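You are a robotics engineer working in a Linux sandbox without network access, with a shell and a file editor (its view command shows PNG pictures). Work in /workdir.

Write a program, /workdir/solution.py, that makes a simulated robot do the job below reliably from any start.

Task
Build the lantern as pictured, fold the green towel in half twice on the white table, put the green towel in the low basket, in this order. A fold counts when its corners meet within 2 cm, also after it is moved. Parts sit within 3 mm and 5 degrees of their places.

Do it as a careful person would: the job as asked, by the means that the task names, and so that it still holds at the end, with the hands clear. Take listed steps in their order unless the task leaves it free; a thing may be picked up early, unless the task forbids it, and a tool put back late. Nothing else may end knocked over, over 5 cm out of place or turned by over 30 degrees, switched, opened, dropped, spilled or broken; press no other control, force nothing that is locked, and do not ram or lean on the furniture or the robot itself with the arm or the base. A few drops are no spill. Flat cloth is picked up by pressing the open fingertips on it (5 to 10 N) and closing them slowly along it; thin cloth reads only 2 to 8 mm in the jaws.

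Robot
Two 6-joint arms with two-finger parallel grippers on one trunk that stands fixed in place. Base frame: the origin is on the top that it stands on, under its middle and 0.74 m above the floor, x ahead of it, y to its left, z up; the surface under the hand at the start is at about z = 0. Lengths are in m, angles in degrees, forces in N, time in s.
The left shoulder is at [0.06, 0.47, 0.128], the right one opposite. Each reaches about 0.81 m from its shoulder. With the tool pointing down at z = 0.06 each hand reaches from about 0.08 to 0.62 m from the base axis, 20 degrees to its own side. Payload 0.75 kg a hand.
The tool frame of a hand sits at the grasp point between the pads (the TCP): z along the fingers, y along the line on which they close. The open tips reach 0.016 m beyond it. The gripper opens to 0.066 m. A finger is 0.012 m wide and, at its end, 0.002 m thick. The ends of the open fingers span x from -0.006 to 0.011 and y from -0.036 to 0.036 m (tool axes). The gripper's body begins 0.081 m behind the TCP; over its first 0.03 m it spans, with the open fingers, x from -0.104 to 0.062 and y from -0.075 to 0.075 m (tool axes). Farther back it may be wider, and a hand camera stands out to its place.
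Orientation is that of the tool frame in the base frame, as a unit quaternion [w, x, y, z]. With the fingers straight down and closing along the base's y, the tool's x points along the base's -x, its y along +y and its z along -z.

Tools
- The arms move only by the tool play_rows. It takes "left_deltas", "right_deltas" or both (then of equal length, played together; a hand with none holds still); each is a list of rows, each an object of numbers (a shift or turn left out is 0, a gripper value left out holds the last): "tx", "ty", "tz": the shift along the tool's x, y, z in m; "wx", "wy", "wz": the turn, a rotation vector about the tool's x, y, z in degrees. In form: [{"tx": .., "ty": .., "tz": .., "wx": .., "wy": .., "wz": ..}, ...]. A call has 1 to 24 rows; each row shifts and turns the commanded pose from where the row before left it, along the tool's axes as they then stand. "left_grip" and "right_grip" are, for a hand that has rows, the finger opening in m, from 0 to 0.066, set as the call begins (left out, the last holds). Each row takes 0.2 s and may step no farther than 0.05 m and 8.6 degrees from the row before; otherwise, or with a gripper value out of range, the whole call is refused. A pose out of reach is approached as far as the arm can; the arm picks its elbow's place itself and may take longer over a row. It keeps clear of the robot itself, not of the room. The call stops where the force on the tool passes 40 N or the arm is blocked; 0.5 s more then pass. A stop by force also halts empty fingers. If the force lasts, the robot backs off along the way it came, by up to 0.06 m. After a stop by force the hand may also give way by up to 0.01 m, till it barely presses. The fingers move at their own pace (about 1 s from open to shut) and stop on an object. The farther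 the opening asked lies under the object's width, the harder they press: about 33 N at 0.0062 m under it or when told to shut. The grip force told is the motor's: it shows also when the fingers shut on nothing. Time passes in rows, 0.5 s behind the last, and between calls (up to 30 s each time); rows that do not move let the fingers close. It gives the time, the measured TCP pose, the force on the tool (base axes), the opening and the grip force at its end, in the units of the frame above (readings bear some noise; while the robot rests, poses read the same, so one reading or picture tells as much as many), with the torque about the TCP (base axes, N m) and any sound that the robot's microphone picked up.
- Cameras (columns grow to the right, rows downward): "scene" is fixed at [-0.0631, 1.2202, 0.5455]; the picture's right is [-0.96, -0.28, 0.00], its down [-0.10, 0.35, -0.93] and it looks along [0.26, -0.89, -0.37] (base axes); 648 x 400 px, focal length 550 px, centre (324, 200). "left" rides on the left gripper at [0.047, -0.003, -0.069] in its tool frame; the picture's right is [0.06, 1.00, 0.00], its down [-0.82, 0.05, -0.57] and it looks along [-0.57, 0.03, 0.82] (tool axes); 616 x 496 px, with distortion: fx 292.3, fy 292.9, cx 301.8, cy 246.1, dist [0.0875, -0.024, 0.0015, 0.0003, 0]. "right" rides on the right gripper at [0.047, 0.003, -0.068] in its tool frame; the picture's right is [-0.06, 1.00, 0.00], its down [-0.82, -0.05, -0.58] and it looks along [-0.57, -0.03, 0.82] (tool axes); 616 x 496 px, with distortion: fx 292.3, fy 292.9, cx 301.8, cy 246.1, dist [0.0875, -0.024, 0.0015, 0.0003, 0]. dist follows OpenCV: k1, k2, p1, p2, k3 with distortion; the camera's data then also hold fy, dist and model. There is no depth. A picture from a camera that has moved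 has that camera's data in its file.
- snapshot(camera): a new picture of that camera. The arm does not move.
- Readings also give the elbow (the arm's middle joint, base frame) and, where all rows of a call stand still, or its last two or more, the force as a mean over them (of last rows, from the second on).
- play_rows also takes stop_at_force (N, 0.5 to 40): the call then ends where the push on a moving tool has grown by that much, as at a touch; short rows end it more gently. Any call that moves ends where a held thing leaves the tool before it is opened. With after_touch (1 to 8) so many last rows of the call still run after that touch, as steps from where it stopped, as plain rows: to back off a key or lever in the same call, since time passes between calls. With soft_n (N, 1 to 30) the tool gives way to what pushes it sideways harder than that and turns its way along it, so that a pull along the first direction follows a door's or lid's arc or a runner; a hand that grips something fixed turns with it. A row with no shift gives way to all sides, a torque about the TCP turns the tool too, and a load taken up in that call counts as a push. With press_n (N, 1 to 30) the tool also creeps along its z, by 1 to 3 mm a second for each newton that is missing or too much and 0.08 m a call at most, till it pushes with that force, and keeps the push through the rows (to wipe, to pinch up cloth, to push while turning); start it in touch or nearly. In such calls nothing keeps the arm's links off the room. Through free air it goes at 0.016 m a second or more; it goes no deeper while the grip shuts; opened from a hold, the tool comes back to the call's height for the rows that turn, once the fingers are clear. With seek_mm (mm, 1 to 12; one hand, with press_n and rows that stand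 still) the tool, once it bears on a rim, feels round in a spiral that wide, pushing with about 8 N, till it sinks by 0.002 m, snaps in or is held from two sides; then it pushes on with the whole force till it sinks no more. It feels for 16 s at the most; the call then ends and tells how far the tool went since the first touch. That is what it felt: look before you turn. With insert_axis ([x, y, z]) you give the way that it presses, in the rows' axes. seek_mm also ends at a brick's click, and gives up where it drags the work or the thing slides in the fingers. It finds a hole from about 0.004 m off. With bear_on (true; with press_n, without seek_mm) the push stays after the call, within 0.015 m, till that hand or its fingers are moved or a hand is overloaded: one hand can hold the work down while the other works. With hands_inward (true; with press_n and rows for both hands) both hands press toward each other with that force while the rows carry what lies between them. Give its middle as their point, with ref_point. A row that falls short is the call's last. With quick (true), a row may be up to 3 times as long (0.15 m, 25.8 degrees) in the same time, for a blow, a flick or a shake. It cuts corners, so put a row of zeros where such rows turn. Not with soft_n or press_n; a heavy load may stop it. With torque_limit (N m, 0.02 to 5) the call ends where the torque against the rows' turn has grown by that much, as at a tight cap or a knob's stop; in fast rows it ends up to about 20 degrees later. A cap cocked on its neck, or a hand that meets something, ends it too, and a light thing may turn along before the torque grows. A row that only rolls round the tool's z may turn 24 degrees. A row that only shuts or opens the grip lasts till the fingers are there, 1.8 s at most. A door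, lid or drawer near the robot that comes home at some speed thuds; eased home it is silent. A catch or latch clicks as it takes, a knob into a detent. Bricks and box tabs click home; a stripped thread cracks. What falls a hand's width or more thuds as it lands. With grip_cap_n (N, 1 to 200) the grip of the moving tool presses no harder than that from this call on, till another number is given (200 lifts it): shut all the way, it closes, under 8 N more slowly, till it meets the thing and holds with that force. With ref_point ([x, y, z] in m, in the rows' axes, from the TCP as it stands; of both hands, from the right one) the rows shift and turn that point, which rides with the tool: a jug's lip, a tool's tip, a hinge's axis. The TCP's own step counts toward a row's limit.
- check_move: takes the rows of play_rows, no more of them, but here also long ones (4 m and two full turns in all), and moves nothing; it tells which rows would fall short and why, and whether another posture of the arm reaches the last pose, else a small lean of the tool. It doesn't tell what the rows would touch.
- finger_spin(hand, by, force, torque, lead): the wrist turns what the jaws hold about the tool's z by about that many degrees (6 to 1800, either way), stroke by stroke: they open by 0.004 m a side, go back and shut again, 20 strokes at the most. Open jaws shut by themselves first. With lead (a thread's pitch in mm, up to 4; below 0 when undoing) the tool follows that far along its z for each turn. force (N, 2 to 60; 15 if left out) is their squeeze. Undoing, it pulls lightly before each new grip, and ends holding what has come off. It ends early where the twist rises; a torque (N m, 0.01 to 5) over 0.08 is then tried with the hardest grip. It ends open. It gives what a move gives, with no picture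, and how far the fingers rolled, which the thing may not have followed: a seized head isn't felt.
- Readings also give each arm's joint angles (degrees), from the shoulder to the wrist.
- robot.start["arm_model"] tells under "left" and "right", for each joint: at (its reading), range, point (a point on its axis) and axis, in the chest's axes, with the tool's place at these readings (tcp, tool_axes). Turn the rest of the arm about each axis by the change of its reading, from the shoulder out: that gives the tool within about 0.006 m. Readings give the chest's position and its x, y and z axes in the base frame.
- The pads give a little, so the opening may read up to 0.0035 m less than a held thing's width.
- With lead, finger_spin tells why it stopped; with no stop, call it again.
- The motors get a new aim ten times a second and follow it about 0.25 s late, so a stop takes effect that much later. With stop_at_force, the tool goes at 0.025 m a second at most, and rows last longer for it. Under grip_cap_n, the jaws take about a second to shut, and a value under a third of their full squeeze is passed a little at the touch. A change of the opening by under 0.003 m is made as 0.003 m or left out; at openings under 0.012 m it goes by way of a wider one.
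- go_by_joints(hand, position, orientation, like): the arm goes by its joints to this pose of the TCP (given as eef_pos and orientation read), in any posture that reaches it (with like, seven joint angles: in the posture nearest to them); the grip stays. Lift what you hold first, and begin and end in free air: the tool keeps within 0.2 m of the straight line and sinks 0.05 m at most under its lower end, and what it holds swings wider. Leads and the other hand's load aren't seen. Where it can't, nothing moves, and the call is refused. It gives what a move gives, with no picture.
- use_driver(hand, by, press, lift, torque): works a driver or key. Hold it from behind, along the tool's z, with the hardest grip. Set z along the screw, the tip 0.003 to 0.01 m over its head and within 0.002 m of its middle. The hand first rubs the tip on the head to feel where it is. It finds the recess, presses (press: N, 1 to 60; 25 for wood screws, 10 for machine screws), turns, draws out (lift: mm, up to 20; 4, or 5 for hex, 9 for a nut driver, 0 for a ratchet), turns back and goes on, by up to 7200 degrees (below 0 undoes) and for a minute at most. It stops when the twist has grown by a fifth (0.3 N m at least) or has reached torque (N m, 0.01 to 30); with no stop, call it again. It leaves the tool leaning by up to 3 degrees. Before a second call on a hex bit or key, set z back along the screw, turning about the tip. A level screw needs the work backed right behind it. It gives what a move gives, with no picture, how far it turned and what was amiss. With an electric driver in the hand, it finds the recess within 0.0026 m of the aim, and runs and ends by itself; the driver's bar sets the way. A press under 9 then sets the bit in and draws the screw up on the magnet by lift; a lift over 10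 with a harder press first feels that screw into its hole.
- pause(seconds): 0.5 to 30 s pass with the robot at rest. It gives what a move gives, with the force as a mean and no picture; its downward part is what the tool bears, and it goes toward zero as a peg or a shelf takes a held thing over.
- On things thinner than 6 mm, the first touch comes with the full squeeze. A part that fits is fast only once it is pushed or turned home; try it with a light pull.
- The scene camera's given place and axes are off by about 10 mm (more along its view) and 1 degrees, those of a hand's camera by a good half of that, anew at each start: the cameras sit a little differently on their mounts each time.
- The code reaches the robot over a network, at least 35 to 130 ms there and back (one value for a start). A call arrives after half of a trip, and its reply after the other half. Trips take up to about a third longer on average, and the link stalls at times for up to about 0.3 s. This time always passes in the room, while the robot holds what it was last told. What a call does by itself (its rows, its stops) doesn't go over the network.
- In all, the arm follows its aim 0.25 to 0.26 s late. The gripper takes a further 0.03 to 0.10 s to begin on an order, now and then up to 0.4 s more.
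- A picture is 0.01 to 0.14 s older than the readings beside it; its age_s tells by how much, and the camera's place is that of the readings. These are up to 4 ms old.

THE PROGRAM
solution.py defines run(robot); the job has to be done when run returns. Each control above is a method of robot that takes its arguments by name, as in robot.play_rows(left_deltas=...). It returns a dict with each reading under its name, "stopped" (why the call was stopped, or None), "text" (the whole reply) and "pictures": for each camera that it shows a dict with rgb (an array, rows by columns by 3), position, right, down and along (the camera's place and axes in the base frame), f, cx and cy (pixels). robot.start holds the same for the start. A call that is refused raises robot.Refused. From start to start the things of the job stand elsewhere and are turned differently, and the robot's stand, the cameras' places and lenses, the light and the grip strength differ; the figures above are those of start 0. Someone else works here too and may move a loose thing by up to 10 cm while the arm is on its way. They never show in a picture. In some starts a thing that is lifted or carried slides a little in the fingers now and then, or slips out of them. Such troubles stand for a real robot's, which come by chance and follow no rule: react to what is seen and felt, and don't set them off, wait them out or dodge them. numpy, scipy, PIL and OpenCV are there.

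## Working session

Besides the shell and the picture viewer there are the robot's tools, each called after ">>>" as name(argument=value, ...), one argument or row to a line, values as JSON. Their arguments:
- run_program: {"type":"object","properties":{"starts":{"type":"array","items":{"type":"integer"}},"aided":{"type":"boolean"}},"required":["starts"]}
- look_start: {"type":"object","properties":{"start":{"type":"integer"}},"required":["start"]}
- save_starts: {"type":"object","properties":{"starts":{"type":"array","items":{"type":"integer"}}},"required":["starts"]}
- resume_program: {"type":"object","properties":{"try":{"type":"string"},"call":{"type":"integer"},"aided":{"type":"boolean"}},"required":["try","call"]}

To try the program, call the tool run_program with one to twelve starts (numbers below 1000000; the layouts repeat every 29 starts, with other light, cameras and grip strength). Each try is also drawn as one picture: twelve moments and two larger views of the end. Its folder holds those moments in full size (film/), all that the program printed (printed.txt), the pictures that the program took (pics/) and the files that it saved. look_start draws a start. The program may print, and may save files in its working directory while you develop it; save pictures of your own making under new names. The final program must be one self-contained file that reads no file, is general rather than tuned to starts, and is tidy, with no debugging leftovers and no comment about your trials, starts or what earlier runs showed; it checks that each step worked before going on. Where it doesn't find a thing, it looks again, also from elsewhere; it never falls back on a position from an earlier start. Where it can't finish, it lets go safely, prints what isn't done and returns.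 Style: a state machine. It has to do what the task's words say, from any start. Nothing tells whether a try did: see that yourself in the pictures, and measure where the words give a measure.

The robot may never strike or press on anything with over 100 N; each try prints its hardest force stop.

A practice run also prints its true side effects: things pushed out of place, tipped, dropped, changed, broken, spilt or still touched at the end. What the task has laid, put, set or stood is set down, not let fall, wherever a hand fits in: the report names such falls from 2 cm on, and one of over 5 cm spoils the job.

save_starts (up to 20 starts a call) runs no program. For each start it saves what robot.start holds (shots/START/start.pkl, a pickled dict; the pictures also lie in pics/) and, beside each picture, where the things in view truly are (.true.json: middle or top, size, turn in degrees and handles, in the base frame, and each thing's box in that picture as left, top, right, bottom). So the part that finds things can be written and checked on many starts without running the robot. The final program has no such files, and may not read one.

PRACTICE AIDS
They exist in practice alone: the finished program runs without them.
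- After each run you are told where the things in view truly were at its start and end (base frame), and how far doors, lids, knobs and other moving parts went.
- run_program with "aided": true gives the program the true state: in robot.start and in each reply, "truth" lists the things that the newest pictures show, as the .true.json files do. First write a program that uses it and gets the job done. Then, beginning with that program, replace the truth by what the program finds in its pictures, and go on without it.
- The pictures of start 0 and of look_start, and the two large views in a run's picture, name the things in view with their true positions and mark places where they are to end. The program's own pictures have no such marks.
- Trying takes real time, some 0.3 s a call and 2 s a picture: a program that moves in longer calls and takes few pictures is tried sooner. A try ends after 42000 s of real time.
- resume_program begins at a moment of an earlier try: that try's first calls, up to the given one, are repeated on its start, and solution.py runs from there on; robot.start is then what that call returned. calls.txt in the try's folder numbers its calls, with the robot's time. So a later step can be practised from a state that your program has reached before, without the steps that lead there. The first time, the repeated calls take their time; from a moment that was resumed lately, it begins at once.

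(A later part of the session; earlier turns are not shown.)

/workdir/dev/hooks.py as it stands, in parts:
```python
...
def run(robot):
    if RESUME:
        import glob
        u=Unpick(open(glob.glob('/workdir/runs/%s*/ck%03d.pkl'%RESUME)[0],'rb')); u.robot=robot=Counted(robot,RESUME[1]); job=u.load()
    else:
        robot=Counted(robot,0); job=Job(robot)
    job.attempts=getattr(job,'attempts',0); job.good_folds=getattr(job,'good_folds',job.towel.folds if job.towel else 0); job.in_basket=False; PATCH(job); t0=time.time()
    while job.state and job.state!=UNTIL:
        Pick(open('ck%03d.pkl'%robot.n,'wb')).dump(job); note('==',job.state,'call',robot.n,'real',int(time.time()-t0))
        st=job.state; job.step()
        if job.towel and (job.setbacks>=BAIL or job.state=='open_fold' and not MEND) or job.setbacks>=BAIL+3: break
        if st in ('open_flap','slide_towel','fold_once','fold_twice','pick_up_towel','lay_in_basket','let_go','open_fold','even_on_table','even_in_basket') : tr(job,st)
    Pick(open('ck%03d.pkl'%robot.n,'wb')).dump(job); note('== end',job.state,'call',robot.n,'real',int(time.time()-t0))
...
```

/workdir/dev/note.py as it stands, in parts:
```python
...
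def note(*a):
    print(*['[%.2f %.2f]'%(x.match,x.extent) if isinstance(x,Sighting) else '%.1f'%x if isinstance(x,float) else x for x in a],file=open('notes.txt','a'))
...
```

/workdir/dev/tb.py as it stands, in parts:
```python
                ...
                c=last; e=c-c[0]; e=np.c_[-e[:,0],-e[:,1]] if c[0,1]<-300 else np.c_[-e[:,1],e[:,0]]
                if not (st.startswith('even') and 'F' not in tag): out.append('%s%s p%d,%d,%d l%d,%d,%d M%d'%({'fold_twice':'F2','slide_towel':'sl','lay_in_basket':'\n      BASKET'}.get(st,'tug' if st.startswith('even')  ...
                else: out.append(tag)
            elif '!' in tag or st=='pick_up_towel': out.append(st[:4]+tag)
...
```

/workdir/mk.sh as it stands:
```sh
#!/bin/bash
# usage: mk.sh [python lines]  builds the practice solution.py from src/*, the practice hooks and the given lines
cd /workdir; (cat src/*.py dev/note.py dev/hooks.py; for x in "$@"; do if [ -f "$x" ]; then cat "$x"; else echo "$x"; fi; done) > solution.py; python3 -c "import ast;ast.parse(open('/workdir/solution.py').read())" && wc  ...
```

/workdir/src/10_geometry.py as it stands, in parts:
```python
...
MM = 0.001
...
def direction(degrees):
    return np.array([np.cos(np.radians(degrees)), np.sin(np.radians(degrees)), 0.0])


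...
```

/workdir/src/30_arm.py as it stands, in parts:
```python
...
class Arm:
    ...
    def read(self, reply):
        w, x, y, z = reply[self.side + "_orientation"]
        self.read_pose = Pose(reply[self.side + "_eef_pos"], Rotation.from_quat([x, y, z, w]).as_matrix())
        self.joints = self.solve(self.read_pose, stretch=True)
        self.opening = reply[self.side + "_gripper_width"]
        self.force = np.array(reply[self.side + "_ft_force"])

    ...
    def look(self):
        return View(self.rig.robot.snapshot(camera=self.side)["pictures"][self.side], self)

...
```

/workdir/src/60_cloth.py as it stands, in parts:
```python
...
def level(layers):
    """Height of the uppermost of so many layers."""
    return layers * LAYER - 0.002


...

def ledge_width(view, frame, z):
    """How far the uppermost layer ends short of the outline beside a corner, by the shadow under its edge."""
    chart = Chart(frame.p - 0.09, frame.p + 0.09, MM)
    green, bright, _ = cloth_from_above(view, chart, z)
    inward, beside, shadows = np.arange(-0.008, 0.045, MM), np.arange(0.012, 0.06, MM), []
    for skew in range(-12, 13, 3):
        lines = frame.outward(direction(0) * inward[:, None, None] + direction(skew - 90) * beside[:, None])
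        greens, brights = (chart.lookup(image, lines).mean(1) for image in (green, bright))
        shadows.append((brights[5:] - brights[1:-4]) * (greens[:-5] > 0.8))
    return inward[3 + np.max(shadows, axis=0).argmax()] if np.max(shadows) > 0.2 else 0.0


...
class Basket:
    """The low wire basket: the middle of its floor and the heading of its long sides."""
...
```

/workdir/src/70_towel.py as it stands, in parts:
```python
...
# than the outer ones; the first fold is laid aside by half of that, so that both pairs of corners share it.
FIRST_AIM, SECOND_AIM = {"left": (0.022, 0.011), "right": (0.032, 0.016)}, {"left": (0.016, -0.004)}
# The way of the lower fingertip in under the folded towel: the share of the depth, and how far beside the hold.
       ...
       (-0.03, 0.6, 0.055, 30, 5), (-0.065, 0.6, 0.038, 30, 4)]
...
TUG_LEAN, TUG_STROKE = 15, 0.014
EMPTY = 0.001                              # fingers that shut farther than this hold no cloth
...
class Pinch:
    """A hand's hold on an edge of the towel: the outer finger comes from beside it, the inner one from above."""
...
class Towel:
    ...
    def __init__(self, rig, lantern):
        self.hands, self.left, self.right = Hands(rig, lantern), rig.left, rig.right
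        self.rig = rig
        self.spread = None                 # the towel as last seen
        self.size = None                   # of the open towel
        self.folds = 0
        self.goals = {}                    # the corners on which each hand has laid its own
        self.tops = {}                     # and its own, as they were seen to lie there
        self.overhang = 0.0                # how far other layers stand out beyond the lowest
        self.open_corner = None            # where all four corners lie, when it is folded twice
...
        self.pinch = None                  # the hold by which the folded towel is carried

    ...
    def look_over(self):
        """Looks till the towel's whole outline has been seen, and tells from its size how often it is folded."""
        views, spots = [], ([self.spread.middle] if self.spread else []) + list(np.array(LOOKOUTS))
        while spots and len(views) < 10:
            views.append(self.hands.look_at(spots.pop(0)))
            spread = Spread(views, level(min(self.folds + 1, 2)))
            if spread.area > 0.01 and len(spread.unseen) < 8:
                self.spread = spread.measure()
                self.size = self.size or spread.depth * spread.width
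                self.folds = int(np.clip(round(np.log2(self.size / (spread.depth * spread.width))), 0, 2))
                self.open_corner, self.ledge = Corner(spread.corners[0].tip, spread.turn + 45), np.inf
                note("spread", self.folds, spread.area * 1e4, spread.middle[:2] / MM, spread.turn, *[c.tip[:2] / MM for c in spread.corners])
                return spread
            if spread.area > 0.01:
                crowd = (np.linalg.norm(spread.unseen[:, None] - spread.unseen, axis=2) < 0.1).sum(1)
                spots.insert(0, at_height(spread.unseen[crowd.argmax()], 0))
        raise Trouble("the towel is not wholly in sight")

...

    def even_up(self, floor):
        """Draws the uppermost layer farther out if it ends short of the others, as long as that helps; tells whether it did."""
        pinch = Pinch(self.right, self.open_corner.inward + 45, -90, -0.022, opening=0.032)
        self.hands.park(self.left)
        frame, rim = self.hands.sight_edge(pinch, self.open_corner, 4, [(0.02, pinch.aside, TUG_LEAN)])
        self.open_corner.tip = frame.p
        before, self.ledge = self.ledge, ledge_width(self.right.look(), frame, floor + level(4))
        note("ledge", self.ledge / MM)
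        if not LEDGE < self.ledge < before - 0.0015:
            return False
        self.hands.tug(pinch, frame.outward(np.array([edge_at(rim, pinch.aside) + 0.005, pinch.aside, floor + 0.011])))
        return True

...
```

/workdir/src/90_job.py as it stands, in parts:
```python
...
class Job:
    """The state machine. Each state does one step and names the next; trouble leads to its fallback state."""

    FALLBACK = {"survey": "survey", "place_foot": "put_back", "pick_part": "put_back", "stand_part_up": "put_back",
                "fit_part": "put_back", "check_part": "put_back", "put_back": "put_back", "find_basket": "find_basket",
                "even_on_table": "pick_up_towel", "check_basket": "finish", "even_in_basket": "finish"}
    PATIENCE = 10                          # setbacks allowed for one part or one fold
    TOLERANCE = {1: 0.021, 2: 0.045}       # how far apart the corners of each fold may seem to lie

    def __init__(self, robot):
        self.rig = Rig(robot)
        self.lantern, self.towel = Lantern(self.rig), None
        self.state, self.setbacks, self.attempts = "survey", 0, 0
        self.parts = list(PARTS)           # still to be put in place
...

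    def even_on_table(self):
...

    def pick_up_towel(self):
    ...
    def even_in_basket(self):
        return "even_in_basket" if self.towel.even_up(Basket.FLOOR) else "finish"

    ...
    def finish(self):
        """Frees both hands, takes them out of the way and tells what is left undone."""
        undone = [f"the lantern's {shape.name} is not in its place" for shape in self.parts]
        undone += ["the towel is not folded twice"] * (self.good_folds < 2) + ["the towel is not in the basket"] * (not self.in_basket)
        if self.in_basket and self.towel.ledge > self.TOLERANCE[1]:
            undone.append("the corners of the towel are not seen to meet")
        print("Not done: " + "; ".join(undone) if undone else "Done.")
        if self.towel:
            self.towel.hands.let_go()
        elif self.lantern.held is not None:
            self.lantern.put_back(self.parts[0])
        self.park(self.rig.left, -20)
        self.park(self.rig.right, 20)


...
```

>>> run_program(
  starts=[278,279,280,281,282,283,284,285,286,287,288,289],
  aided=false,
)

```text
start 278: the program ran to its end; ended at 673 s after 395 calls; force stops 0; side effects: none; picture: runs/154_start278/film.png
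truly, at the start (base frame, m): lantern foot middle [0.128, 0.131, 0.015], turned -65.0 degrees; lantern cup middle [0.387, 0.301, 0.007], turned -59.0 degrees; lantern tealight middle [0.173, 0.39, 0.009], turned 112.0 degrees; lantern glass middle [0.501, 0.311, 0.035], turned -112.0 degrees; lantern band middle [0.266, 0.301, 0.008], turned 157.0 degrees; lantern crown middle [0.335, 0.166, 0.013], turned 155.0 degrees; green towel middle [0.381, -0.114, 0.004], its own corners [[0.228, -0.336, 0.003], [0.38, -0.224, 0.008], [0.519, 0.116, 0.003], [0.418, -0.058, 0.008]], 81% lying open; white table top [0.35, -0.1, 0.0], turned -90.0 degrees; low basket top [0.369, -0.461, 0.004], turned -90.0 degrees; leaflet middle [0.643, -0.122, 0.133], turned -83.0 degrees; low basket middle [0.369, -0.461, 0.034], turned -90.0 degrees; laundry powder box middle [0.7, 0.25, 0.118], turned -90.0 degrees
truly, at the end (base frame, m): lantern foot middle [0.326, 0.415, 0.015], turned -5.0 degrees; lantern glass middle [0.327, 0.416, 0.059], turned -102.0 degrees; lantern band middle [0.326, 0.415, 0.032], turned 171.0 degrees; lantern crown middle [0.327, 0.416, 0.1], turned -176.0 degrees; green towel middle [0.364, -0.454, 0.016], its own corners [[0.26, -0.382, 0.007], [0.258, -0.377, 0.013], [0.253, -0.386, 0.023], [0.264, -0.384, 0.026]], 26% lying open; white table top [0.35, -0.1, 0.0], turned -90.0 degrees; low basket top [0.369, -0.461, 0.004], turned -90.0 degrees; low basket middle [0.369, -0.461, 0.034], turned -90.0 degrees; parts bin middle [0.395, -0.66, 0.063], turned -90.0 degrees; lid middle [0.7, -0.45, 0.249], turned -90.0 degrees; parts bin middle [0.65, 0.46, 0.063], turned -90.0 degrees; fabric softener middle [0.7, -0.45, 0.132], turned -90.0 degrees
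truly, parts that move: washing machine start button slides from 0 (shut) to 2 (open) mm: -0 at the start, -0 to -0 on the way, -0 at the end
Done.

start 279: the program ran to its end; ended at 772 s after 462 calls; force stops 0; side effects: none; picture: runs/154_start279/film.png
truly, at the start (base frame, m): lantern foot middle [0.22, 0.243, 0.015], turned 10.0 degrees; lantern cup middle [0.559, 0.276, 0.007], turned 143.0 degrees; lantern tealight middle [0.473, 0.512, 0.009], turned -40.0 degrees; lantern glass middle [0.501, 0.367, 0.035], turned 1.0 degrees; lantern band middle [0.318, 0.545, 0.008], turned 138.0 degrees; lantern crown middle [0.392, 0.353, 0.013], turned -160.0 degrees; green towel middle [0.371, -0.012, 0.004], its own corners [[0.238, -0.246, 0.003], [0.378, -0.121, 0.008], [0.489, 0.23, 0.003], [0.402, 0.047, 0.008]], 81% lying open; white table top [0.35, 0.0, 0.0], turned -90.0 degrees; low basket top [0.39, -0.364, 0.004], turned -91.0 degrees; leaflet middle [0.662, 0.006, 0.133], turned -92.0 degrees; low basket middle [0.39, -0.364, 0.034], turned -91.0 degrees; laundry powder box middle [0.7, 0.35, 0.118], turned -90.0 degrees
truly, at the end (base frame, m): lantern foot middle [0.392, 0.464, 0.015], turned -5.0 degrees; lantern glass middle [0.391, 0.465, 0.059], turned 11.0 degrees; lantern band middle [0.392, 0.465, 0.032], turned 140.0 degrees; lantern crown middle [0.39, 0.465, 0.1], turned -109.0 degrees; green towel middle [0.386, -0.353, 0.016], its own corners [[0.273, -0.301, 0.007], [0.268, -0.295, 0.012], [0.269, -0.293, 0.018], [0.278, -0.288, 0.024]], 27% lying open; white table top [0.35, 0.0, 0.0], turned -90.0 degrees; low basket top [0.39, -0.363, 0.004], turned -91.0 degrees; low basket middle [0.39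, -0.363, 0.034], turned -91.0 degrees; parts bin middle [0.395, -0.56, 0.063], turned -90.0 degrees; lid middle [0.7, -0.35, 0.249], turned -90.0 degrees; fabric softener middle [0.7, -0.35, 0.132], turned -90.0 degrees; laundry powder box middle [0.7, 0.35, 0.118], turned -90.0 degrees; parts bin middle [0.65, -0.56, 0.063], turned -90.0 degrees
place_foot: stopped in row 7 (left hand): the held thing left the tool
place_foot: the foot has been moved
Done.

start 280: the program ran to its end; ended at 673 s after 409 calls; force stops 0; side effects: none; picture: runs/154_start280/film.png
truly, at the start (base frame, m): lantern cup middle [0.279, 0.53, 0.007], turned 154.0 degrees; lantern tealight middle [0.551, 0.475, 0.009], turned -55.0 degrees; lantern glass middle [0.467, 0.395, 0.035], turned 24.0 degrees; lantern band middle [0.285, 0.616, 0.008], turned -81.0 degrees; lantern crown middle [0.273, 0.359, 0.013], turned 15.0 degrees; green towel middle [0.384, 0.084, 0.004], its own corners [[0.235, -0.141, 0.003], [0.385, -0.026, 0.008], [0.519, 0.317, 0.003], [0.42, 0.14, 0.008]], 81% lying open; white table top [0.35, 0.1, 0.0], turned -90.0 degrees; low basket top [0.371, -0.259, 0.004], turned -92.0 degrees; parts bin middle [0.395, -0.46, 0.063], turned -90.0 degrees; low basket middle [0.371, -0.259, 0.034], turned -92.0 degrees; parts bin middle [0.65, -0.46, 0.063], turned -90.0 degrees; lid middle [0.7, -0.25, 0.249], turned -90.0 degrees; fabric softener middle [0.7, -0.25, 0.132], turned -90.0 degrees
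truly, at the end (base frame, m): lantern foot middle [0.411, 0.604, 0.015], turned -130.0 degrees; lantern glass middle [0.411, 0.605, 0.059], turned 54.0 degrees; lantern band middle [0.41, 0.605, 0.032], turned -88.0 degrees; lantern crown middle [0.411, 0.606, 0.1], turned 65.0 degrees; green towel middle [0.368, -0.246, 0.017], its own corners [[0.257, -0.181, 0.007], [0.251, -0.187, 0.011], [0.255, -0.182, 0.018], [0.259, -0.176, 0.022]], 27% lying open; white table top [0.35, 0.1, 0.0], turned -90.0 degrees; low basket top [0.371, -0.259, 0.004], turned -92.0 degrees; parts bin middle [0.395, -0.46, 0.063], turned -90.0 degrees; low basket middle [0.371, -0.259, 0.034], turned -92.0 degrees; parts bin middle [0.65, -0.46, 0.063], turned -90.0 degrees; laundry powder box middle [0.7, 0.45, 0.118], turned -90.0 degrees
place_foot: the foot has been moved
Done.

start 281: the program ran to its end; ended at 815 s after 471 calls; force stops 0; side effects: none; picture: runs/154_start281/film.png
truly, at the start (base frame, m): lantern foot middle [0.299, 0.406, 0.015], turned 133.0 degrees; lantern cup middle [0.338, 0.16, 0.007], turned 165.0 degrees; lantern tealight middle [0.367, 0.3, 0.009], turned 78.0 degrees; lantern glass middle [0.567, 0.192, 0.035], turned 173.0 degrees; lantern band middle [0.455, 0.354, 0.008], turned 94.0 degrees; lantern crown middle [0.441, 0.171, 0.013], turned -93.0 degrees; green towel middle [0.384, -0.1, 0.004], its own corners [[0.233, -0.323, 0.003], [0.384, -0.21, 0.008], [0.521, 0.132, 0.003], [0.42, -0.044, 0.008]], 82% lying open; white table top [0.35, -0.1, 0.0], turned -90.0 degrees; low basket top [0.397, -0.458, 0.004], turned -91.0 degrees; leaflet middle [0.645, -0.099, 0.133], turned -88.0 degrees; low basket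 middle [0.397, -0.458, 0.034], turned -91.0 degrees; laundry powder box middle [0.7, 0.25, 0.118], turned -90.0 degrees
truly, at the end (base frame, m): lantern foot middle [0.299, 0.406, 0.015], turned 133.0 degrees; lantern glass middle [0.299, 0.406, 0.059], turned -177.0 degrees; lantern band middle [0.3, 0.406, 0.032], turned 96.0 degrees; lantern crown middle [0.299, 0.406, 0.1], turned -69.0 degrees; green towel middle [0.392, -0.452, 0.017], its own corners [[0.281, -0.394, 0.007], [0.273, -0.395, 0.016], [0.278, -0.387, 0.021], [0.281, -0.397, 0.03]], 27% lying open; white table top [0.35, -0.1, 0.0], turned -90.0 degrees; low basket top [0.397, -0.458, 0.004], turned -91.0 degrees; low basket middle [0.397, -0.458, 0.034], turned -91.0 degrees; parts bin middle [0.395, -0.66, 0.063], turned -90.0 degrees; parts bin middle [0.65, 0.46, 0.063], turned -90.0 degrees; fabric softener middle [0.7, -0.45, 0.132], turned -90.0 degrees
truly, parts that move: washing machine start button slides from 0 (shut) to 2 (open) mm: -0 at the start, -0 to -0 on the way, -0 at the end
pick_part: the fingers have missed the band
check_fold: the corners do not meet
Done.

start 282: the program ran to its end; ended at 745 s after 457 calls; force stops 0; side effects: none; picture: runs/154_start282/film.png
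truly, at the start (base frame, m): lantern foot middle [0.119, 0.318, 0.015], turned 5.0 degrees; lantern cup middle [0.241, 0.079, 0.007], turned 42.0 degrees; lantern tealight middle [0.21, 0.384, 0.009], turned 93.0 degrees; lantern glass middle [0.519, 0.24, 0.035], turned -7.0 degrees; lantern band middle [0.409, 0.28, 0.008], turned 72.0 degrees; lantern crown middle [0.259, 0.266, 0.013], turned -70.0 degrees; green towel middle [0.375, -0.123, 0.004], its own corners [[0.245, -0.359, 0.003], [0.384, -0.232, 0.008], [0.49, 0.121, 0.003], [0.406, -0.063, 0.008]], 81% lying open; white table top [0.35, -0.1, 0.0], turned -90.0 degrees; leaflet middle [0.628, -0.101, 0.133], turned -91.0 degrees; low basket middle [0.399, -0.456, 0.034], turned -87.0 degrees; laundry powder box middle [0.7, 0.25, 0.118], turned -90.0 degrees
truly, at the end (base frame, m): lantern foot middle [0.322, 0.405, 0.015], turned 56.0 degrees; lantern glass middle [0.323, 0.405, 0.059], turned 3.0 degrees; lantern band middle [0.323, 0.405, 0.032], turned 74.0 degrees; lantern crown middle [0.322, 0.405, 0.1], turned -40.0 degrees; green towel middle [0.389, -0.448, 0.016], its own corners [[0.275, -0.394, 0.007], [0.269, -0.399, 0.011], [0.264, -0.395, 0.017], [0.279, -0.389, 0.024]], 27% lying open; white table top [0.35, -0.1, 0.0], turned -90.0 degrees; low basket top [0.399, -0.456, 0.004], turned -87.0 degrees; low basket middle [0.399, -0.456, 0.034], turned -87.0 degrees; parts bin middle [0.395, -0.66, 0.063], turned -90.0 degrees; lid middle [0.7, -0.45, 0.249], turned -90.0 degrees; parts bin middle [0.65, 0.46, 0.063], turned -90.0 degrees; fabric softener middle [0.7, -0.45, 0.132], turned -90.0 degrees
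truly, parts that move: washing machine start button slides from 0 (shut) to 2 (open) mm: -0 at the start, -0 to -0 on the way, -0 at the end
pick_part: the fingers have missed the band
pick_part: the fingers have missed the band
pick_part: the fingers have missed the band
Done.

start 283: the program ran to its end; ended at 808 s after 483 calls; force stops 0; side effects: none; picture: runs/154_start283/film.png
truly, at the start (base frame, m): lantern foot middle [0.182, 0.113, 0.015], turned -69.0 degrees; lantern cup middle [0.182, 0.328, 0.007], turned 123.0 degrees; lantern tealight middle [0.514, 0.193, 0.009], turned 103.0 degrees; lantern glass middle [0.338, 0.157, 0.035], turned 103.0 degrees; lantern band middle [0.395, 0.338, 0.008], turned -11.0 degrees; lantern crown middle [0.091, 0.238, 0.013], turned -74.0 degrees; green towel middle [0.356, -0.119, 0.004], its own corners [[0.215, -0.349, 0.003], [0.36, -0.228, 0.008], [0.481, 0.119, 0.003], [0.389, -0.061, 0.008]], 81% lying open; white table top [0.35, -0.1, 0.0], turned -90.0 degrees; low basket top [0.385, -0.47, 0.004], turned -90.0 degrees; leaflet middle [0.653, -0.118, 0.133], turned -86.0 degrees; laundry powder box middle [0.7, 0.25, 0.118], turned -90.0 degrees; low basket middle [0.385, -0.47, 0.034], turned -90.0 degrees; parts bin middle [0.65, 0.46, 0.063], turned -90.0 degrees
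truly, at the end (base frame, m): lantern foot middle [0.316, 0.434, 0.015], turned -8.0 degrees; lantern glass middle [0.317, 0.434, 0.059], turned 144.0 degrees; lantern band middle [0.316, 0.434, 0.032], turned -5.0 degrees; lantern crown middle [0.318, 0.434, 0.1], turned -4.0 degrees; green towel middle [0.381, -0.456, 0.016], its own corners [[0.272, -0.381, 0.007], [0.264, -0.388, 0.01], [0.272, -0.391, 0.022], [0.274, -0.401, 0.027]], 26% lying open; white table top [0.35, -0.1, 0.0], turned -90.0 degrees; low basket top [0.385, -0.47, 0.004], turned -90.0 degrees; low basket middle [0.385, -0.47, 0.034], turned -90.0 degrees; parts bin middle [0.395, -0.66, 0.063], turned -90.0 degrees; lid middle [0.7, -0.45, 0.249], turned -90.0 degrees; parts bin middle [0.65, 0.46, 0.063], turned -90.0 degrees; fabric softener middle [0.7, -0.45, 0.132], turned -90.0 degrees
truly, parts that move: washing machine start button slides from 0 (shut) to 2 (open) mm: -0 at the start, -0 to -0 on the way, -0 at the end
pick_part: the fingers have missed the band
pick_up_towel: the lowest layer has stayed on the table
Done.

start 284: the program ran to its end; ended at 667 s after 395 calls; force stops 0; side effects: none; picture: runs/154_start284/film.png
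truly, at the start (base frame, m): lantern foot middle [0.112, 0.094, 0.015], turned -138.0 degrees; lantern cup middle [0.392, 0.319, 0.007], turned 46.0 degrees; lantern tealight middle [0.264, 0.349, 0.009], turned -99.0 degrees; lantern glass middle [0.342, 0.215, 0.035], turned -153.0 degrees; lantern band middle [0.484, 0.29, 0.008], turned -105.0 degrees; lantern crown middle [0.096, 0.332, 0.013], turned 93.0 degrees; green towel middle [0.379, -0.098, 0.004], its own corners [[0.244, -0.331, 0.003], [0.386, -0.207, 0.008], [0.499, 0.143, 0.003], [0.411, -0.039, 0.008]], 81% lying open; white table top [0.35, -0.1, 0.0], turned -90.0 degrees; leaflet middle [0.652, -0.12, 0.133], turned -86.0 degrees; laundry powder box middle [0.7, 0.25, 0.118], turned -90.0 degrees; low basket middle [0.374, -0.463, 0.034], turned -92.0 degrees
truly, at the end (base frame, m): lantern foot middle [0.336, 0.43, 0.015], turned -47.0 degrees; lantern glass middle [0.336, 0.431, 0.059], turned -113.0 degrees; lantern band middle [0.336, 0.43, 0.032], turned -93.0 degrees; lantern crown middle [0.335, 0.431, 0.1], turned 162.0 degrees; green towel middle [0.377, -0.454, 0.017], its own corners [[0.27, -0.384, 0.007], [0.261, -0.386, 0.012], [0.266, -0.387, 0.022], [0.268, -0.394, 0.027]], 26% lying open; white table top [0.35, -0.1, 0.0], turned -90.0 degrees; low basket top [0.374, -0.463, 0.004], turned -92.0 degrees; low basket middle [0.374, -0.463, 0.034], turned -92.0 degrees; parts bin middle [0.395, -0.66, 0.063], turned -90.0 degrees; lid middle [0.7, -0.45, 0.249], turned -90.0 degrees; parts bin middle [0.65, 0.46, 0.063], turned -90.0 degrees; fabric softener middle [0.7, -0.45, 0.132], turned -90.0 degrees
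truly, parts that move: washing machine start button slides from 0 (shut) to 2 (open) mm: -0 at the start, -0 to -0 on the way, -0 at the end; washing machine power button slides from 0 (shut) to 2 (open) mm: -0 at the start, -0 to -0 on the way, -0 at the end
Done.

start 285: the program ran to its end; ended at 689 s after 399 calls; force stops 0; side effects: none; picture: runs/154_start285/film.png
truly, at the start (base frame, m): lantern foot middle [0.192, 0.168, 0.015], turned -65.0 degrees; lantern cup middle [0.369, 0.345, 0.007], turned 60.0 degrees; lantern tealight middle [0.128, 0.282, 0.009], turned -21.0 degrees; lantern glass middle [0.461, 0.279, 0.035], turned -1.0 degrees; lantern band middle [0.237, 0.438, 0.008], turned 59.0 degrees; lantern crown middle [0.489, 0.186, 0.013], turned -71.0 degrees; green towel middle [0.331, -0.11, 0.004], its own corners [[0.196, -0.343, 0.003], [0.338, -0.219, 0.008], [0.451, 0.131, 0.003], [0.363, -0.051, 0.008]], 81% lying open; white table top [0.35, -0.1, 0.0], turned -90.0 degrees; low basket top [0.384, -0.467, 0.004], turned -91.0 degrees; leaflet middle [0.655, -0.106, 0.133], turned -93.0 degrees; laundry powder box middle [0.7, 0.25, 0.118], turned -90.0 degrees
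truly, at the end (base frame, m): lantern foot middle [0.424, 0.44, 0.015], turned -35.0 degrees; lantern glass middle [0.423, 0.44, 0.059], turned -11.0 degrees; lantern band middle [0.424, 0.441, 0.032], turned 63.0 degrees; lantern crown middle [0.423, 0.441, 0.1], turned -72.0 degrees; green towel middle [0.38, -0.464, 0.016], its own corners [[0.279, -0.39, 0.007], [0.271, -0.386, 0.013], [0.274, -0.391, 0.019], [0.281, -0.389, 0.026]], 27% lying open; white table top [0.35, -0.1, 0.0], turned -90.0 degrees; low basket top [0.384, -0.467, 0.004], turned -91.0 degrees; low basket middle [0.384, -0.467, 0.034], turned -91.0 degrees; parts bin middle [0.395, -0.66, 0.063], turned -90.0 degrees; lid middle [0.7, -0.45, 0.249], turned -90.0 degrees; parts bin middle [0.65, 0.46, 0.063], turned -90.0 degrees; fabric softener middle [0.7, -0.45, 0.132], turned -90.0 degrees
truly, parts that move: washing machine start button slides from 0 (shut) to 2 (open) mm: -0 at the start, -0 to -0 on the way, -0 at the end
Done.

start 286: the program ran to its end; ended at 652 s after 393 calls; force stops 0; side effects: none; picture: runs/154_start286/film.png
truly, at the start (base frame, m): lantern foot middle [0.134, 0.111, 0.015], turned 167.0 degrees; lantern cup middle [0.12, 0.276, 0.007], turned 29.0 degrees; lantern tealight middle [0.248, 0.256, 0.009], turned -6.0 degrees; lantern glass middle [0.46, 0.257, 0.035], turned -156.0 degrees; lantern band middle [0.44, 0.422, 0.008], turned 60.0 degrees; lantern crown middle [0.312, 0.145, 0.013], turned -166.0 degrees; green towel middle [0.36, -0.116, 0.004], its own corners [[0.228, -0.35, 0.003], [0.368, -0.225, 0.008], [0.476, 0.127, 0.003], [0.391, -0.057, 0.008]], 81% lying open; white table top [0.35, -0.1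, 0.0], turned -90.0 degrees; low basket top [0.382, -0.455, 0.004], turned -92.0 degrees; leaflet middle [0.637, -0.079, 0.133], turned -87.0 degrees; low basket middle [0.382, -0.455, 0.034], turned -92.0 degrees; laundry powder box middle [0.7, 0.25, 0.118], turned -90.0 degrees
truly, at the end (base frame, m): lantern foot middle [0.314, 0.405, 0.015], turned -155.0 degrees; lantern glass middle [0.314, 0.405, 0.059], turned -135.0 degrees; lantern band middle [0.314, 0.404, 0.032], turned 78.0 degrees; lantern crown middle [0.314, 0.405, 0.1], turned -126.0 degrees; green towel middle [0.38, -0.448, 0.02], its own corners [[0.286, -0.373, 0.007], [0.272, -0.382, 0.007], [0.271, -0.394, 0.016], [0.274, -0.388, 0.022]], 26% lying open; white table top [0.35, -0.1, 0.0], turned -90.0 degrees; low basket top [0.382, -0.455, 0.004], turned -92.0 degrees; low basket middle [0.382, -0.455, 0.034], turned -92.0 degrees; parts bin middle [0.395, -0.66, 0.063], turned -90.0 degrees; parts bin middle [0.65, 0.46, 0.063], turned -90.0 degrees; fabric softener middle [0.7, -0.45, 0.132], turned -90.0 degrees
truly, parts that move: washing machine start button slides from 0 (shut) to 2 (open) mm: -0 at the start, -0 to -0 on the way, -0 at the end; washing machine power button slides from 0 (shut) to 2 (open) mm: -0 at the start, -0 to -0 on the way, -0 at the end
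place_foot: the foot has been moved
Done.

start 287: the program ran to its end; ended at 718 s after 447 calls; force stops 0; side effects: none; picture: runs/154_start287/film.png
truly, at the start (base frame, m): lantern foot middle [0.25, 0.51, 0.015], turned 92.0 degrees; lantern cup middle [0.288, 0.637, 0.007], turned 18.0 degrees; lantern tealight middle [0.455, 0.516, 0.009], turned 28.0 degrees; lantern glass middle [0.413, 0.386, 0.035], turned -54.0 degrees; lantern band middle [0.353, 0.486, 0.008], turned -2.0 degrees; lantern crown middle [0.24, 0.386, 0.013], turned 20.0 degrees; green towel middle [0.371, 0.088, 0.004], its own corners [[0.238, -0.146, 0.003], [0.378, -0.021, 0.008], [0.489, 0.33, 0.003], [0.402, 0.147, 0.008]], 81% lying open; white table top [0.35, 0.1, 0.0], turned -90.0 degrees; low basket top [0.35, -0.254, 0.004], turned -90.0 degrees; low basket middle [0.35, -0.254, 0.034], turned -90.0 degrees; leaflet middle [0.662, 0.057, 0.133], turned -89.0 degrees
truly, at the end (base frame, m): lantern foot middle [0.396, 0.614, 0.015], turned 34.0 degrees; lantern glass middle [0.396, 0.613, 0.059], turned -14.0 degrees; lantern band middle [0.396, 0.613, 0.032], turned 16.0 degrees; lantern crown middle [0.396, 0.613, 0.1], turned 70.0 degrees; green towel middle [0.322, -0.24, 0.017], its own corners [[0.202, -0.184, 0.007], [0.201, -0.188, 0.012], [0.21, -0.178, 0.019], [0.214, -0.173, 0.023]], 26% lying open; white table top [0.35, 0.1, 0.0], turned -90.0 degrees; low basket top [0.35, -0.254, 0.004], turned -90.0 degrees; parts bin middle [0.395, -0.46, 0.063], turned -90.0 degrees; low basket middle [0.35, -0.254, 0.034], turned -90.0 degrees; parts bin middle [0.65, -0.46, 0.063], turned -90.0 degrees; laundry powder box middle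 [0.7, 0.45, 0.118], turned -90.0 degrees
place_foot: stopped in row 8 (left hand): the held thing left the tool
place_foot: the foot has been moved
place_foot: the foot is not held as it should be
put_back: stopped in row 1 (left hand): the held thing left the tool
place_foot: the foot has been moved
Done.

start 288: the program ran to its end; ended at 705 s after 416 calls; force stops 0; side effects: none; picture: runs/154_start288/film.png
truly, at the start (base frame, m): lantern foot middle [0.14, 0.176, 0.015], turned -114.0 degrees; lantern cup middle [0.246, 0.407, 0.007], turned -132.0 degrees; lantern tealight middle [0.393, 0.273, 0.009], turned -175.0 degrees; lantern glass middle [0.471, 0.173, 0.035], turned -94.0 degrees; lantern band middle [0.121, 0.298, 0.008], turned -161.0 degrees; lantern crown middle [0.375, 0.352, 0.013], turned -119.0 degrees; green towel middle [0.306, -0.111, 0.004], its own corners [[0.189, -0.354, 0.003], [0.321, -0.22, 0.008], [0.408, 0.138, 0.003], [0.334, -0.051, 0.008]], 81% lying open; white table top [0.35, -0.1, 0.0], turned -90.0 degrees; leaflet middle [0.639, -0.081, 0.133], turned -93.0 degrees; low basket middle [0.377, -0.461, 0.034], turned -90.0 degrees; laundry powder box middle [0.7, 0.25, 0.118], turned -90.0 degrees
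truly, at the end (base frame, m): lantern foot middle [0.435, 0.457, 0.015], turned -83.0 degrees; lantern glass middle [0.435, 0.457, 0.059], turned -145.0 degrees; lantern band middle [0.436, 0.458, 0.032], turned -130.0 degrees; lantern crown middle [0.434, 0.457, 0.1], turned -38.0 degrees; green towel middle [0.371, -0.452, 0.016], its own corners [[0.262, -0.391, 0.007], [0.252, -0.393, 0.012], [0.258, -0.39, 0.021], [0.261, -0.39, 0.027]], 26% lying open; white table top [0.35, -0.1, 0.0], turned -90.0 degrees; low basket top [0.377, -0.461, 0.004], turned -90.0 degrees; low basket middle [0.377, -0.461, 0.034], turned -90.0 degrees; parts bin middle [0.395, -0.66, 0.063], turned -90.0 degrees; lid middle [0.7, -0.45, 0.249], turned -90.0 degrees; parts bin middle [0.65, 0.46, 0.063], turned -90.0 degrees; fabric softener middle [0.7, -0.45, 0.132], turned -90.0 degrees
truly, parts that move: washing machine start button slides from 0 (shut) to 2 (open) mm: -0 at the start, -0 to -0 on the way, -0 at the end
pick_part: the tealight has been moved
pick_part: the fingers have missed the band
Done.

start 289: the program ran to its end; ended at 706 s after 405 calls; force stops 0; side effects: none; picture: runs/154_start289/film.png
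truly, at the start (base frame, m): lantern foot middle [0.198, 0.095, 0.015], turned -130.0 degrees; lantern tealight middle [0.39, 0.308, 0.009], turned 101.0 degrees; lantern glass middle [0.399, 0.39, 0.035], turned -9.0 degrees; lantern band middle [0.545, 0.275, 0.008], turned -8.0 degrees; lantern crown middle [0.272, 0.411, 0.013], turned 103.0 degrees; green towel middle [0.371, -0.112, 0.004], its own corners [[0.238, -0.346, 0.003], [0.378, -0.221, 0.008], [0.489, 0.13, 0.003], [0.402, -0.053, 0.008]], 81% lying open; white table top [0.35, -0.1, 0.0], turned -90.0 degrees; low basket top [0.39, -0.456, 0.004], turned -88.0 degrees; low basket middle [0.39, -0.456, 0.034], turned -88.0 degrees; leaflet middle [0.65, -0.078, 0.133], turned -91.0 degrees; laundry powder box middle [0.7, 0.25, 0.118], turned -90.0 degrees
truly, at the end (base frame, m): lantern foot middle [0.466, 0.481, 0.015], turned -150.0 degrees; lantern glass middle [0.466, 0.48, 0.059], turned -89.0 degrees; lantern band middle [0.466, 0.48, 0.032], turned -58.0 degrees; lantern crown middle [0.466, 0.479, 0.1], turned 23.0 degrees; green towel middle [0.387, -0.452, 0.017], its own corners [[0.274, -0.396, 0.007], [0.266, -0.399, 0.012], [0.268, -0.397, 0.018], [0.276, -0.394, 0.024]], 26% lying open; white table top [0.35, -0.1, 0.0], turned -90.0 degrees; low basket top [0.39, -0.456, 0.004], turned -88.0 degrees; low basket middle [0.39, -0.456, 0.034], turned -88.0 degrees; parts bin middle [0.395, -0.66, 0.063], turned -90.0 degrees; lid middle [0.7, -0.45, 0.249], turned -90.0 degrees; parts bin middle [0.65, 0.46, 0.063], turned -90.0 degrees; fabric softener middle [0.7, -0.45, 0.132], turned -90.0 degrees
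truly, parts that move: washing machine start button slides from 0 (shut) to 2 (open) mm: -0 at the start, -0 to -0 on the way, -0 at the end
check_part: the tealight does not sit in its place
Done.
```

```bash
cd /workdir; ls runs/154_start283 runs/154_start283/film; ls runs/154_start283/pics | tail -5; cat > dev/meas.py <<'E'
import sys,numpy as np,ast
for l in sys.stdin:
    if not l.strip(): continue
    n,c=l.split(None,1); c=np.array(ast.literal_eval(c))*1e3
    d=lambda k:max(np.linalg.norm((a-b)[:k]) for a in c for b in c)
    e=c-c[0]
    print(n,'xy %.1f  3d %.1f  from mean xy %.1f'%(d(2),d(3),np.linalg.norm((c-c.mean(0))[:,:2],axis=1).max()),'p',-e[1:,0].round(),'l',-e[1:,1].round(),'z',c[:,2])
E
python3 dev/meas.py <<'E'
278 [[0.26, -0.382, 0.007], [0.258, -0.377, 0.013], [0.253, -0.386, 0.023], [0.264, -0.384, 0.026]]
279 [[0.273, -0.301, 0.007], [0.268, -0.295, 0.012], [0.269, -0.293, 0.018], [0.278, -0.288, 0.024]]
280 [[0.257, -0.181, 0.007], [0.251, -0.187, 0.011], [0.255, -0.182, 0.018], [0.259, -0.176, 0.022]]
281 [[0.281, -0.394, 0.007], [0.273, -0.395, 0.016], [0.278, -0.387, 0.021], [0.281, -0.397, 0.03]]
282 [[0.275, -0.394, 0.007], [0.269, -0.399, 0.011], [0.264, -0.395, 0.017], [0.279, -0.389, 0.024]]
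283 [[0.272, -0.381, 0.007], [0.264, -0.388, 0.01], [0.272, -0.391, 0.022], [0.274, -0.401, 0.027]]
284 [[0.27, -0.384, 0.007], [0.261, -0.386, 0.012], [0.266, -0.387, 0.022], [0.268, -0.394, 0.027]]
285 [[0.279, -0.39, 0.007], [0.271, -0.386, 0.013], [0.274, -0.391, 0.019], [0.281, -0.389, 0.026]]
286 [[0.286, -0.373, 0.007], [0.272, -0.382, 0.007], [0.271, -0.394, 0.016], [0.274, -0.388, 0.022]]
287 [[0.202, -0.184, 0.007], [0.201, -0.188, 0.012], [0.21, -0.178, 0.019], [0.214, -0.173, 0.023]]
288 [[0.262, -0.391, 0.007], [0.252, -0.393, 0.012], [0.258, -0.39, 0.021], [0.261, -0.39, 0.027]]
289 [[0.274, -0.396, 0.007], [0.266, -0.399, 0.012], [0.268, -0.397, 0.018], [0.276, -0.394, 0.024]]
E
```

```text
runs/154_start283:
calls.txt
film
film.png
pics
printed.txt
solution.py

runs/154_start283/film:
00_0s.png
01_44s.png
02_72s.png
03_109s.png
04_140s.png
05_199s.png
06_248s.png
07_344s.png
08_431s.png
09_600s.png
10_703s.png
11_808s.png
529_right.png
531_right.json
531_right.png
532_right.json
532_right.png
278 xy 11.2  3d 19.5  from mean xy 6.9 p [ 2.  7. -4.] l [-5.  4.  2.] z [ 7. 13. 23. 26.]
279 xy 13.9  3d 22.0  from mean xy 8.7 p [ 5.  4. -5.] l [ -6.  -8. -13.] z [ 7. 12. 18. 24.]
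280 xy 13.6  3d 17.5  from mean xy 7.1 p [ 6.  2. -2.] l [ 6.  1. -5.] z [ 7. 11. 18. 22.]
281 xy 10.4  3d 23.2  from mean xy 6.3 p [ 8.  3. -0.] l [ 1. -7.  3.] z [ 7. 16. 21. 30.]
282 xy 16.2  3d 19.2  from mean xy 9.0 p [ 6. 11. -4.] l [ 5.  1. -5.] z [ 7. 11. 17. 24.]
283 xy 20.1  3d 28.4  from mean xy 11.3 p [ 8. -0. -2.] l [ 7. 10. 20.] z [ 7. 10. 22. 27.]
284 xy 10.6  3d 22.4  from mean xy 6.5 p [9. 4. 2.] l [ 2.  3. 10.] z [ 7. 12. 22. 27.]
285 xy 10.4  3d 19.1  from mean xy 6.0 p [ 8.  5. -2.] l [-4.  1. -1.] z [ 7. 13. 19. 26.]
286 xy 25.8  3d 27.3  from mean xy 15.2 p [14. 15. 12.] l [ 9. 21. 15.] z [ 7.  7. 16. 22.]
287 xy 19.8  3d 22.8  from mean xy 10.6 p [  1.  -8. -12.] l [  4.  -6. -11.] z [ 7. 12. 19. 23.]
288 xy 10.2  3d 20.0  from mean xy 6.6 p [10.  4.  1.] l [ 2. -1. -1.] z [ 7. 12. 21. 27.]
289 xy 11.2  3d 17.2  from mean xy 5.6 p [ 8.  6. -2.] l [ 3.  1. -2.] z [ 7. 12. 18. 24.]
```

View /workdir/runs/154_start286/film.png

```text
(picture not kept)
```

```bash
cd /workdir && cp solution.py final_154.py; for r in 286 283; do ls runs/154_start$r/pics | grep png | tail -32 | tr '\n' ' '; echo; done; grep snapshot runs/154_start286/calls.txt | tail -22 | tr '\n' ';'; cat runs/154_start286/pics/$(ls runs/154_start286/pics | grep json | tail -1)
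```

```text
281_left.png 284_right.png 286_right.png 299_left.png 310_right.png 311_left.png 317_left.png 320_right.png 324_left.png 327_right.png 330_right.png 332_left.png 335_left.png 350_left.png 355_left.png 359_right.png 363_left.png 379_right.png 381_right.png 383_right.png 384_right.png 399_right.png 400_right.png 402_right.png 416_right.png 419_right.png 421_right.png 424_right.png 431_right.png 433_right.png 435_right.png 436_right.png 
372_left.png 376_right.png 377_right.png 391_right.png 392_right.png 405_right.png 406_right.png 408_right.png 424_right.png 429_right.png 431_right.png 433_right.png 435_right.png 437_right.png 441_left.png 459_right.png 461_right.png 464_right.png 465_right.png 481_right.png 482_right.png 495_right.png 496_right.png 499_right.png 513_right.png 516_right.png 518_right.png 520_right.png 527_right.png 529_right.png 531_right.png 532_right.png 
289 483.4 s snapshot;291 485.5 s snapshot;294 490.6 s snapshot;308 509.9 s snapshot;313 522.2 s snapshot;316 527.8 s snapshot;320 536.2 s snapshot;335 560.4 s snapshot;337 561.9 s snapshot;339 565.1 s snapshot;340 565.4 s snapshot;355 584.5 s snapshot;356 584.9 s snapshot;358 585.9 s snapshot;371 609.6 s snapshot;374 615.6 s snapshot;376 618.0 s snapshot;378 620.6 s snapshot;385 638.5 s snapshot;387 640.0 s snapshot;389 644.3 s snapshot;390 644.6 s snapshot;{"position": [0.2541, -0.3625, 0.1619], "right": [0.9549, 0.0719, 0.2881], "down": [-0.1073, -0.8213, 0.5603], "along": [0.2769, -0.5659, -0.7765], "f": 292.3, "cx": 301.8, "cy": 246.1, "fy": 292.9, "dist": [0.0875, -0.024, 0.0015, 0.0003, 0], "model": "radial", "age_s": 0.047}
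```

```bash
cd /workdir && cat > dev/pm.py <<'E'
import sys,glob,cv2,numpy as np
run,cols,k=sys.argv[1],int(sys.argv[2]),float(sys.argv[3]); ims=[]
for n in sys.argv[4:]:
    im=cv2.imread(glob.glob('/workdir/runs/%s/pics/%03d_*.png'%(run,int(n)))[0]); im=cv2.resize(cv2.rotate(im,cv2.ROTATE_180),None,fx=k,fy=k,interpolation=cv2.INTER_AREA)
    im=np.uint8(np.clip(im*(215/np.percentile(im,95)),0,255)); cv2.putText(im,n,(4,16),0,0.55,(0,255,255),1); ims.append(im)
ims+=[ims[0]*0]*(-len(ims)%cols); cv2.imwrite('/workdir/out/m.png',np.vstack([np.hstack(ims[i:i+cols]) for i in range(0,len(ims),cols)]))
E
python3 dev/pm.py 154_start286 3 0.75 335 350 363 383 400 416 431 433 435
```

```text
(no output)
```

View /workdir/out/m.png

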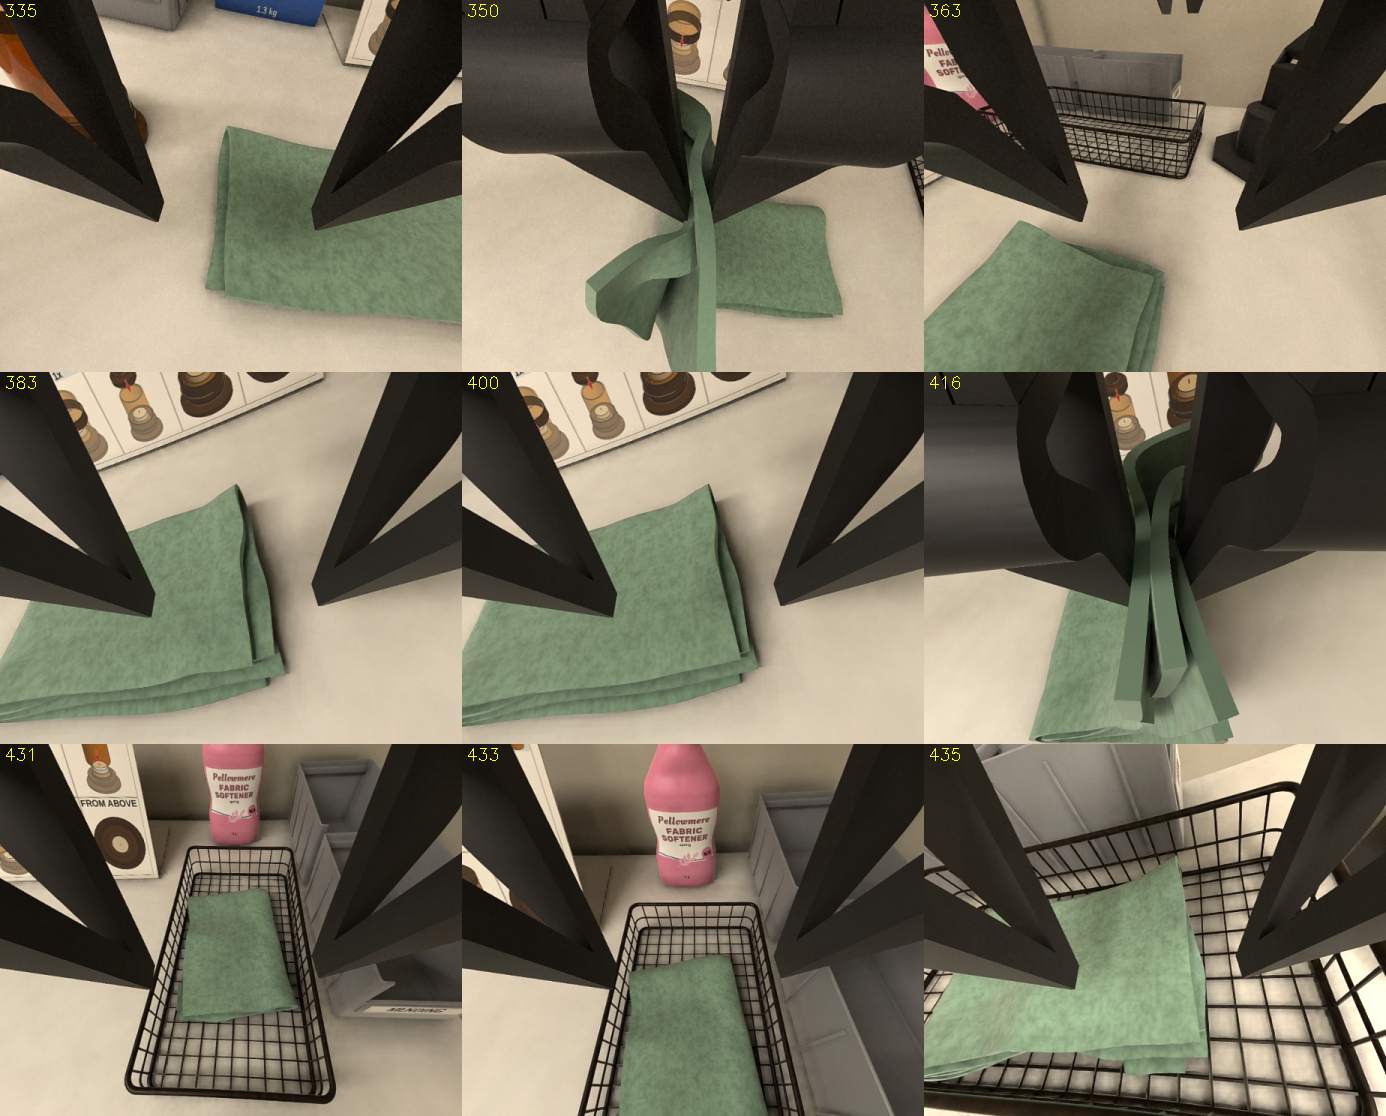

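```bash
cd /workdir && rm -rf bak_src_18 && cp -r src bak_src_18 && python3 - <<'E'
def sub(f,a,b,n=1):
    s=open(f).read(); assert s.count(a)==n,(f,a,s.count(a)); open(f,'w').write(s.replace(a,b))
K='src/60_cloth.py';T='src/70_towel.py'; J='src/90_job.py'
sub(K,'''def ledge_width(view, frame, z):
    """How far the uppermost layer ends short of the outline beside a corner, by the shadow under its edge."""''','''def ledge_width(view, frame, side, z):
    """How far the uppermost layer ends short of the outline on one side of a corner, by the shadow under its edge."""''')
sub(K,"direction(skew - 90) * beside","direction(skew + 90 * side) * beside")
sub(T,'''LEDGE = 0.0135                             # how far the uppermost of four layers may end short of the others
''','''OPEN_END, OPEN_SIDE = -1, 1                # the edges that meet at the corners of the folded towel
LEDGE = {OPEN_END: 0.0135, OPEN_SIDE: 0.010}               # how far its uppermost layer may end short of the others there
TUG_ASIDE = {OPEN_END: -0.022, OPEN_SIDE: 0.028}
''')
sub(T,"def even_up(self, floor):","def even_up(self, edge, floor):")
sub(T,"Pinch(self.right, self.open_corner.inward + 45, -90, -0.022, opening=0.032)","Pinch(self.right, self.open_corner.inward - 45 * edge, 90 * edge, TUG_ASIDE[edge], opening=0.032)")
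sub(T,'''        before, self.ledge = self.ledge, ledge_width(self.right.look(), frame, floor + level(4))
        note("ledge", self.ledge / MM)
        if not LEDGE < self.ledge < before - 0.0015:
''','''        before, self.ledges[edge] = self.ledges.get(edge, np.inf), ledge_width(self.right.look(), frame, edge, floor + level(4))
        note("ledge", self.ledges[edge] / MM)
        if not LEDGE[edge] < self.ledges[edge] < before - 0.0015:
''')
sub(T,"self.ledge = np.inf                # how far the uppermost layer was last seen to end short there","self.ledges = {}                   # how far the uppermost layer was last seen to end short at each edge")
sub(T,"self.open_corner, self.ledge = ","self.open_corner, self.ledges = ",2)
sub(T,"45), np.inf","45), {}",2)
sub(T,'{"left": (0.016, -0.004)}','{"left": (0.016, 0.0)}')
sub(J,'''"even_on_table": "pick_up_towel", "check_basket"''','''"even_end": "even_side", "even_side": "pick_up_towel", "check_basket"''')
sub(J,'''    def even_on_table(self):
        return "even_on_table" if self.towel.even_up(0.0) else "pick_up_towel"
''','''    def even_end(self):
        return "even_end" if self.towel.even_up(OPEN_END, 0.0) else "even_side"

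    def even_side(self):
        return "even_side" if self.towel.even_up(OPEN_SIDE, 0.0) else "pick_up_towel"
''')
sub(J,'"even_on_table"','"even_end"',2)
sub(J,"even_up(Basket.FLOOR)","even_up(OPEN_END, Basket.FLOOR)")
sub(J,"self.towel.ledge > ","self.towel.ledges.get(OPEN_END, np.inf) > ")
sub('dev/hooks.py',"'even_on_table'","'even_end','even_side'")
sub('dev/tb.py',"'tug' if st.startswith('even') else st","'SIDE' if st=='even_side' else 'tug' if st.startswith('even') else st")
sub('dev/tb.py',"else: out.append(tag)","else: out.append(tag.replace('L','S') if st=='even_side' else tag)")
E
./mk.sh "BAIL=8" "MEND=True"
```

```text
2333 solution.py
```

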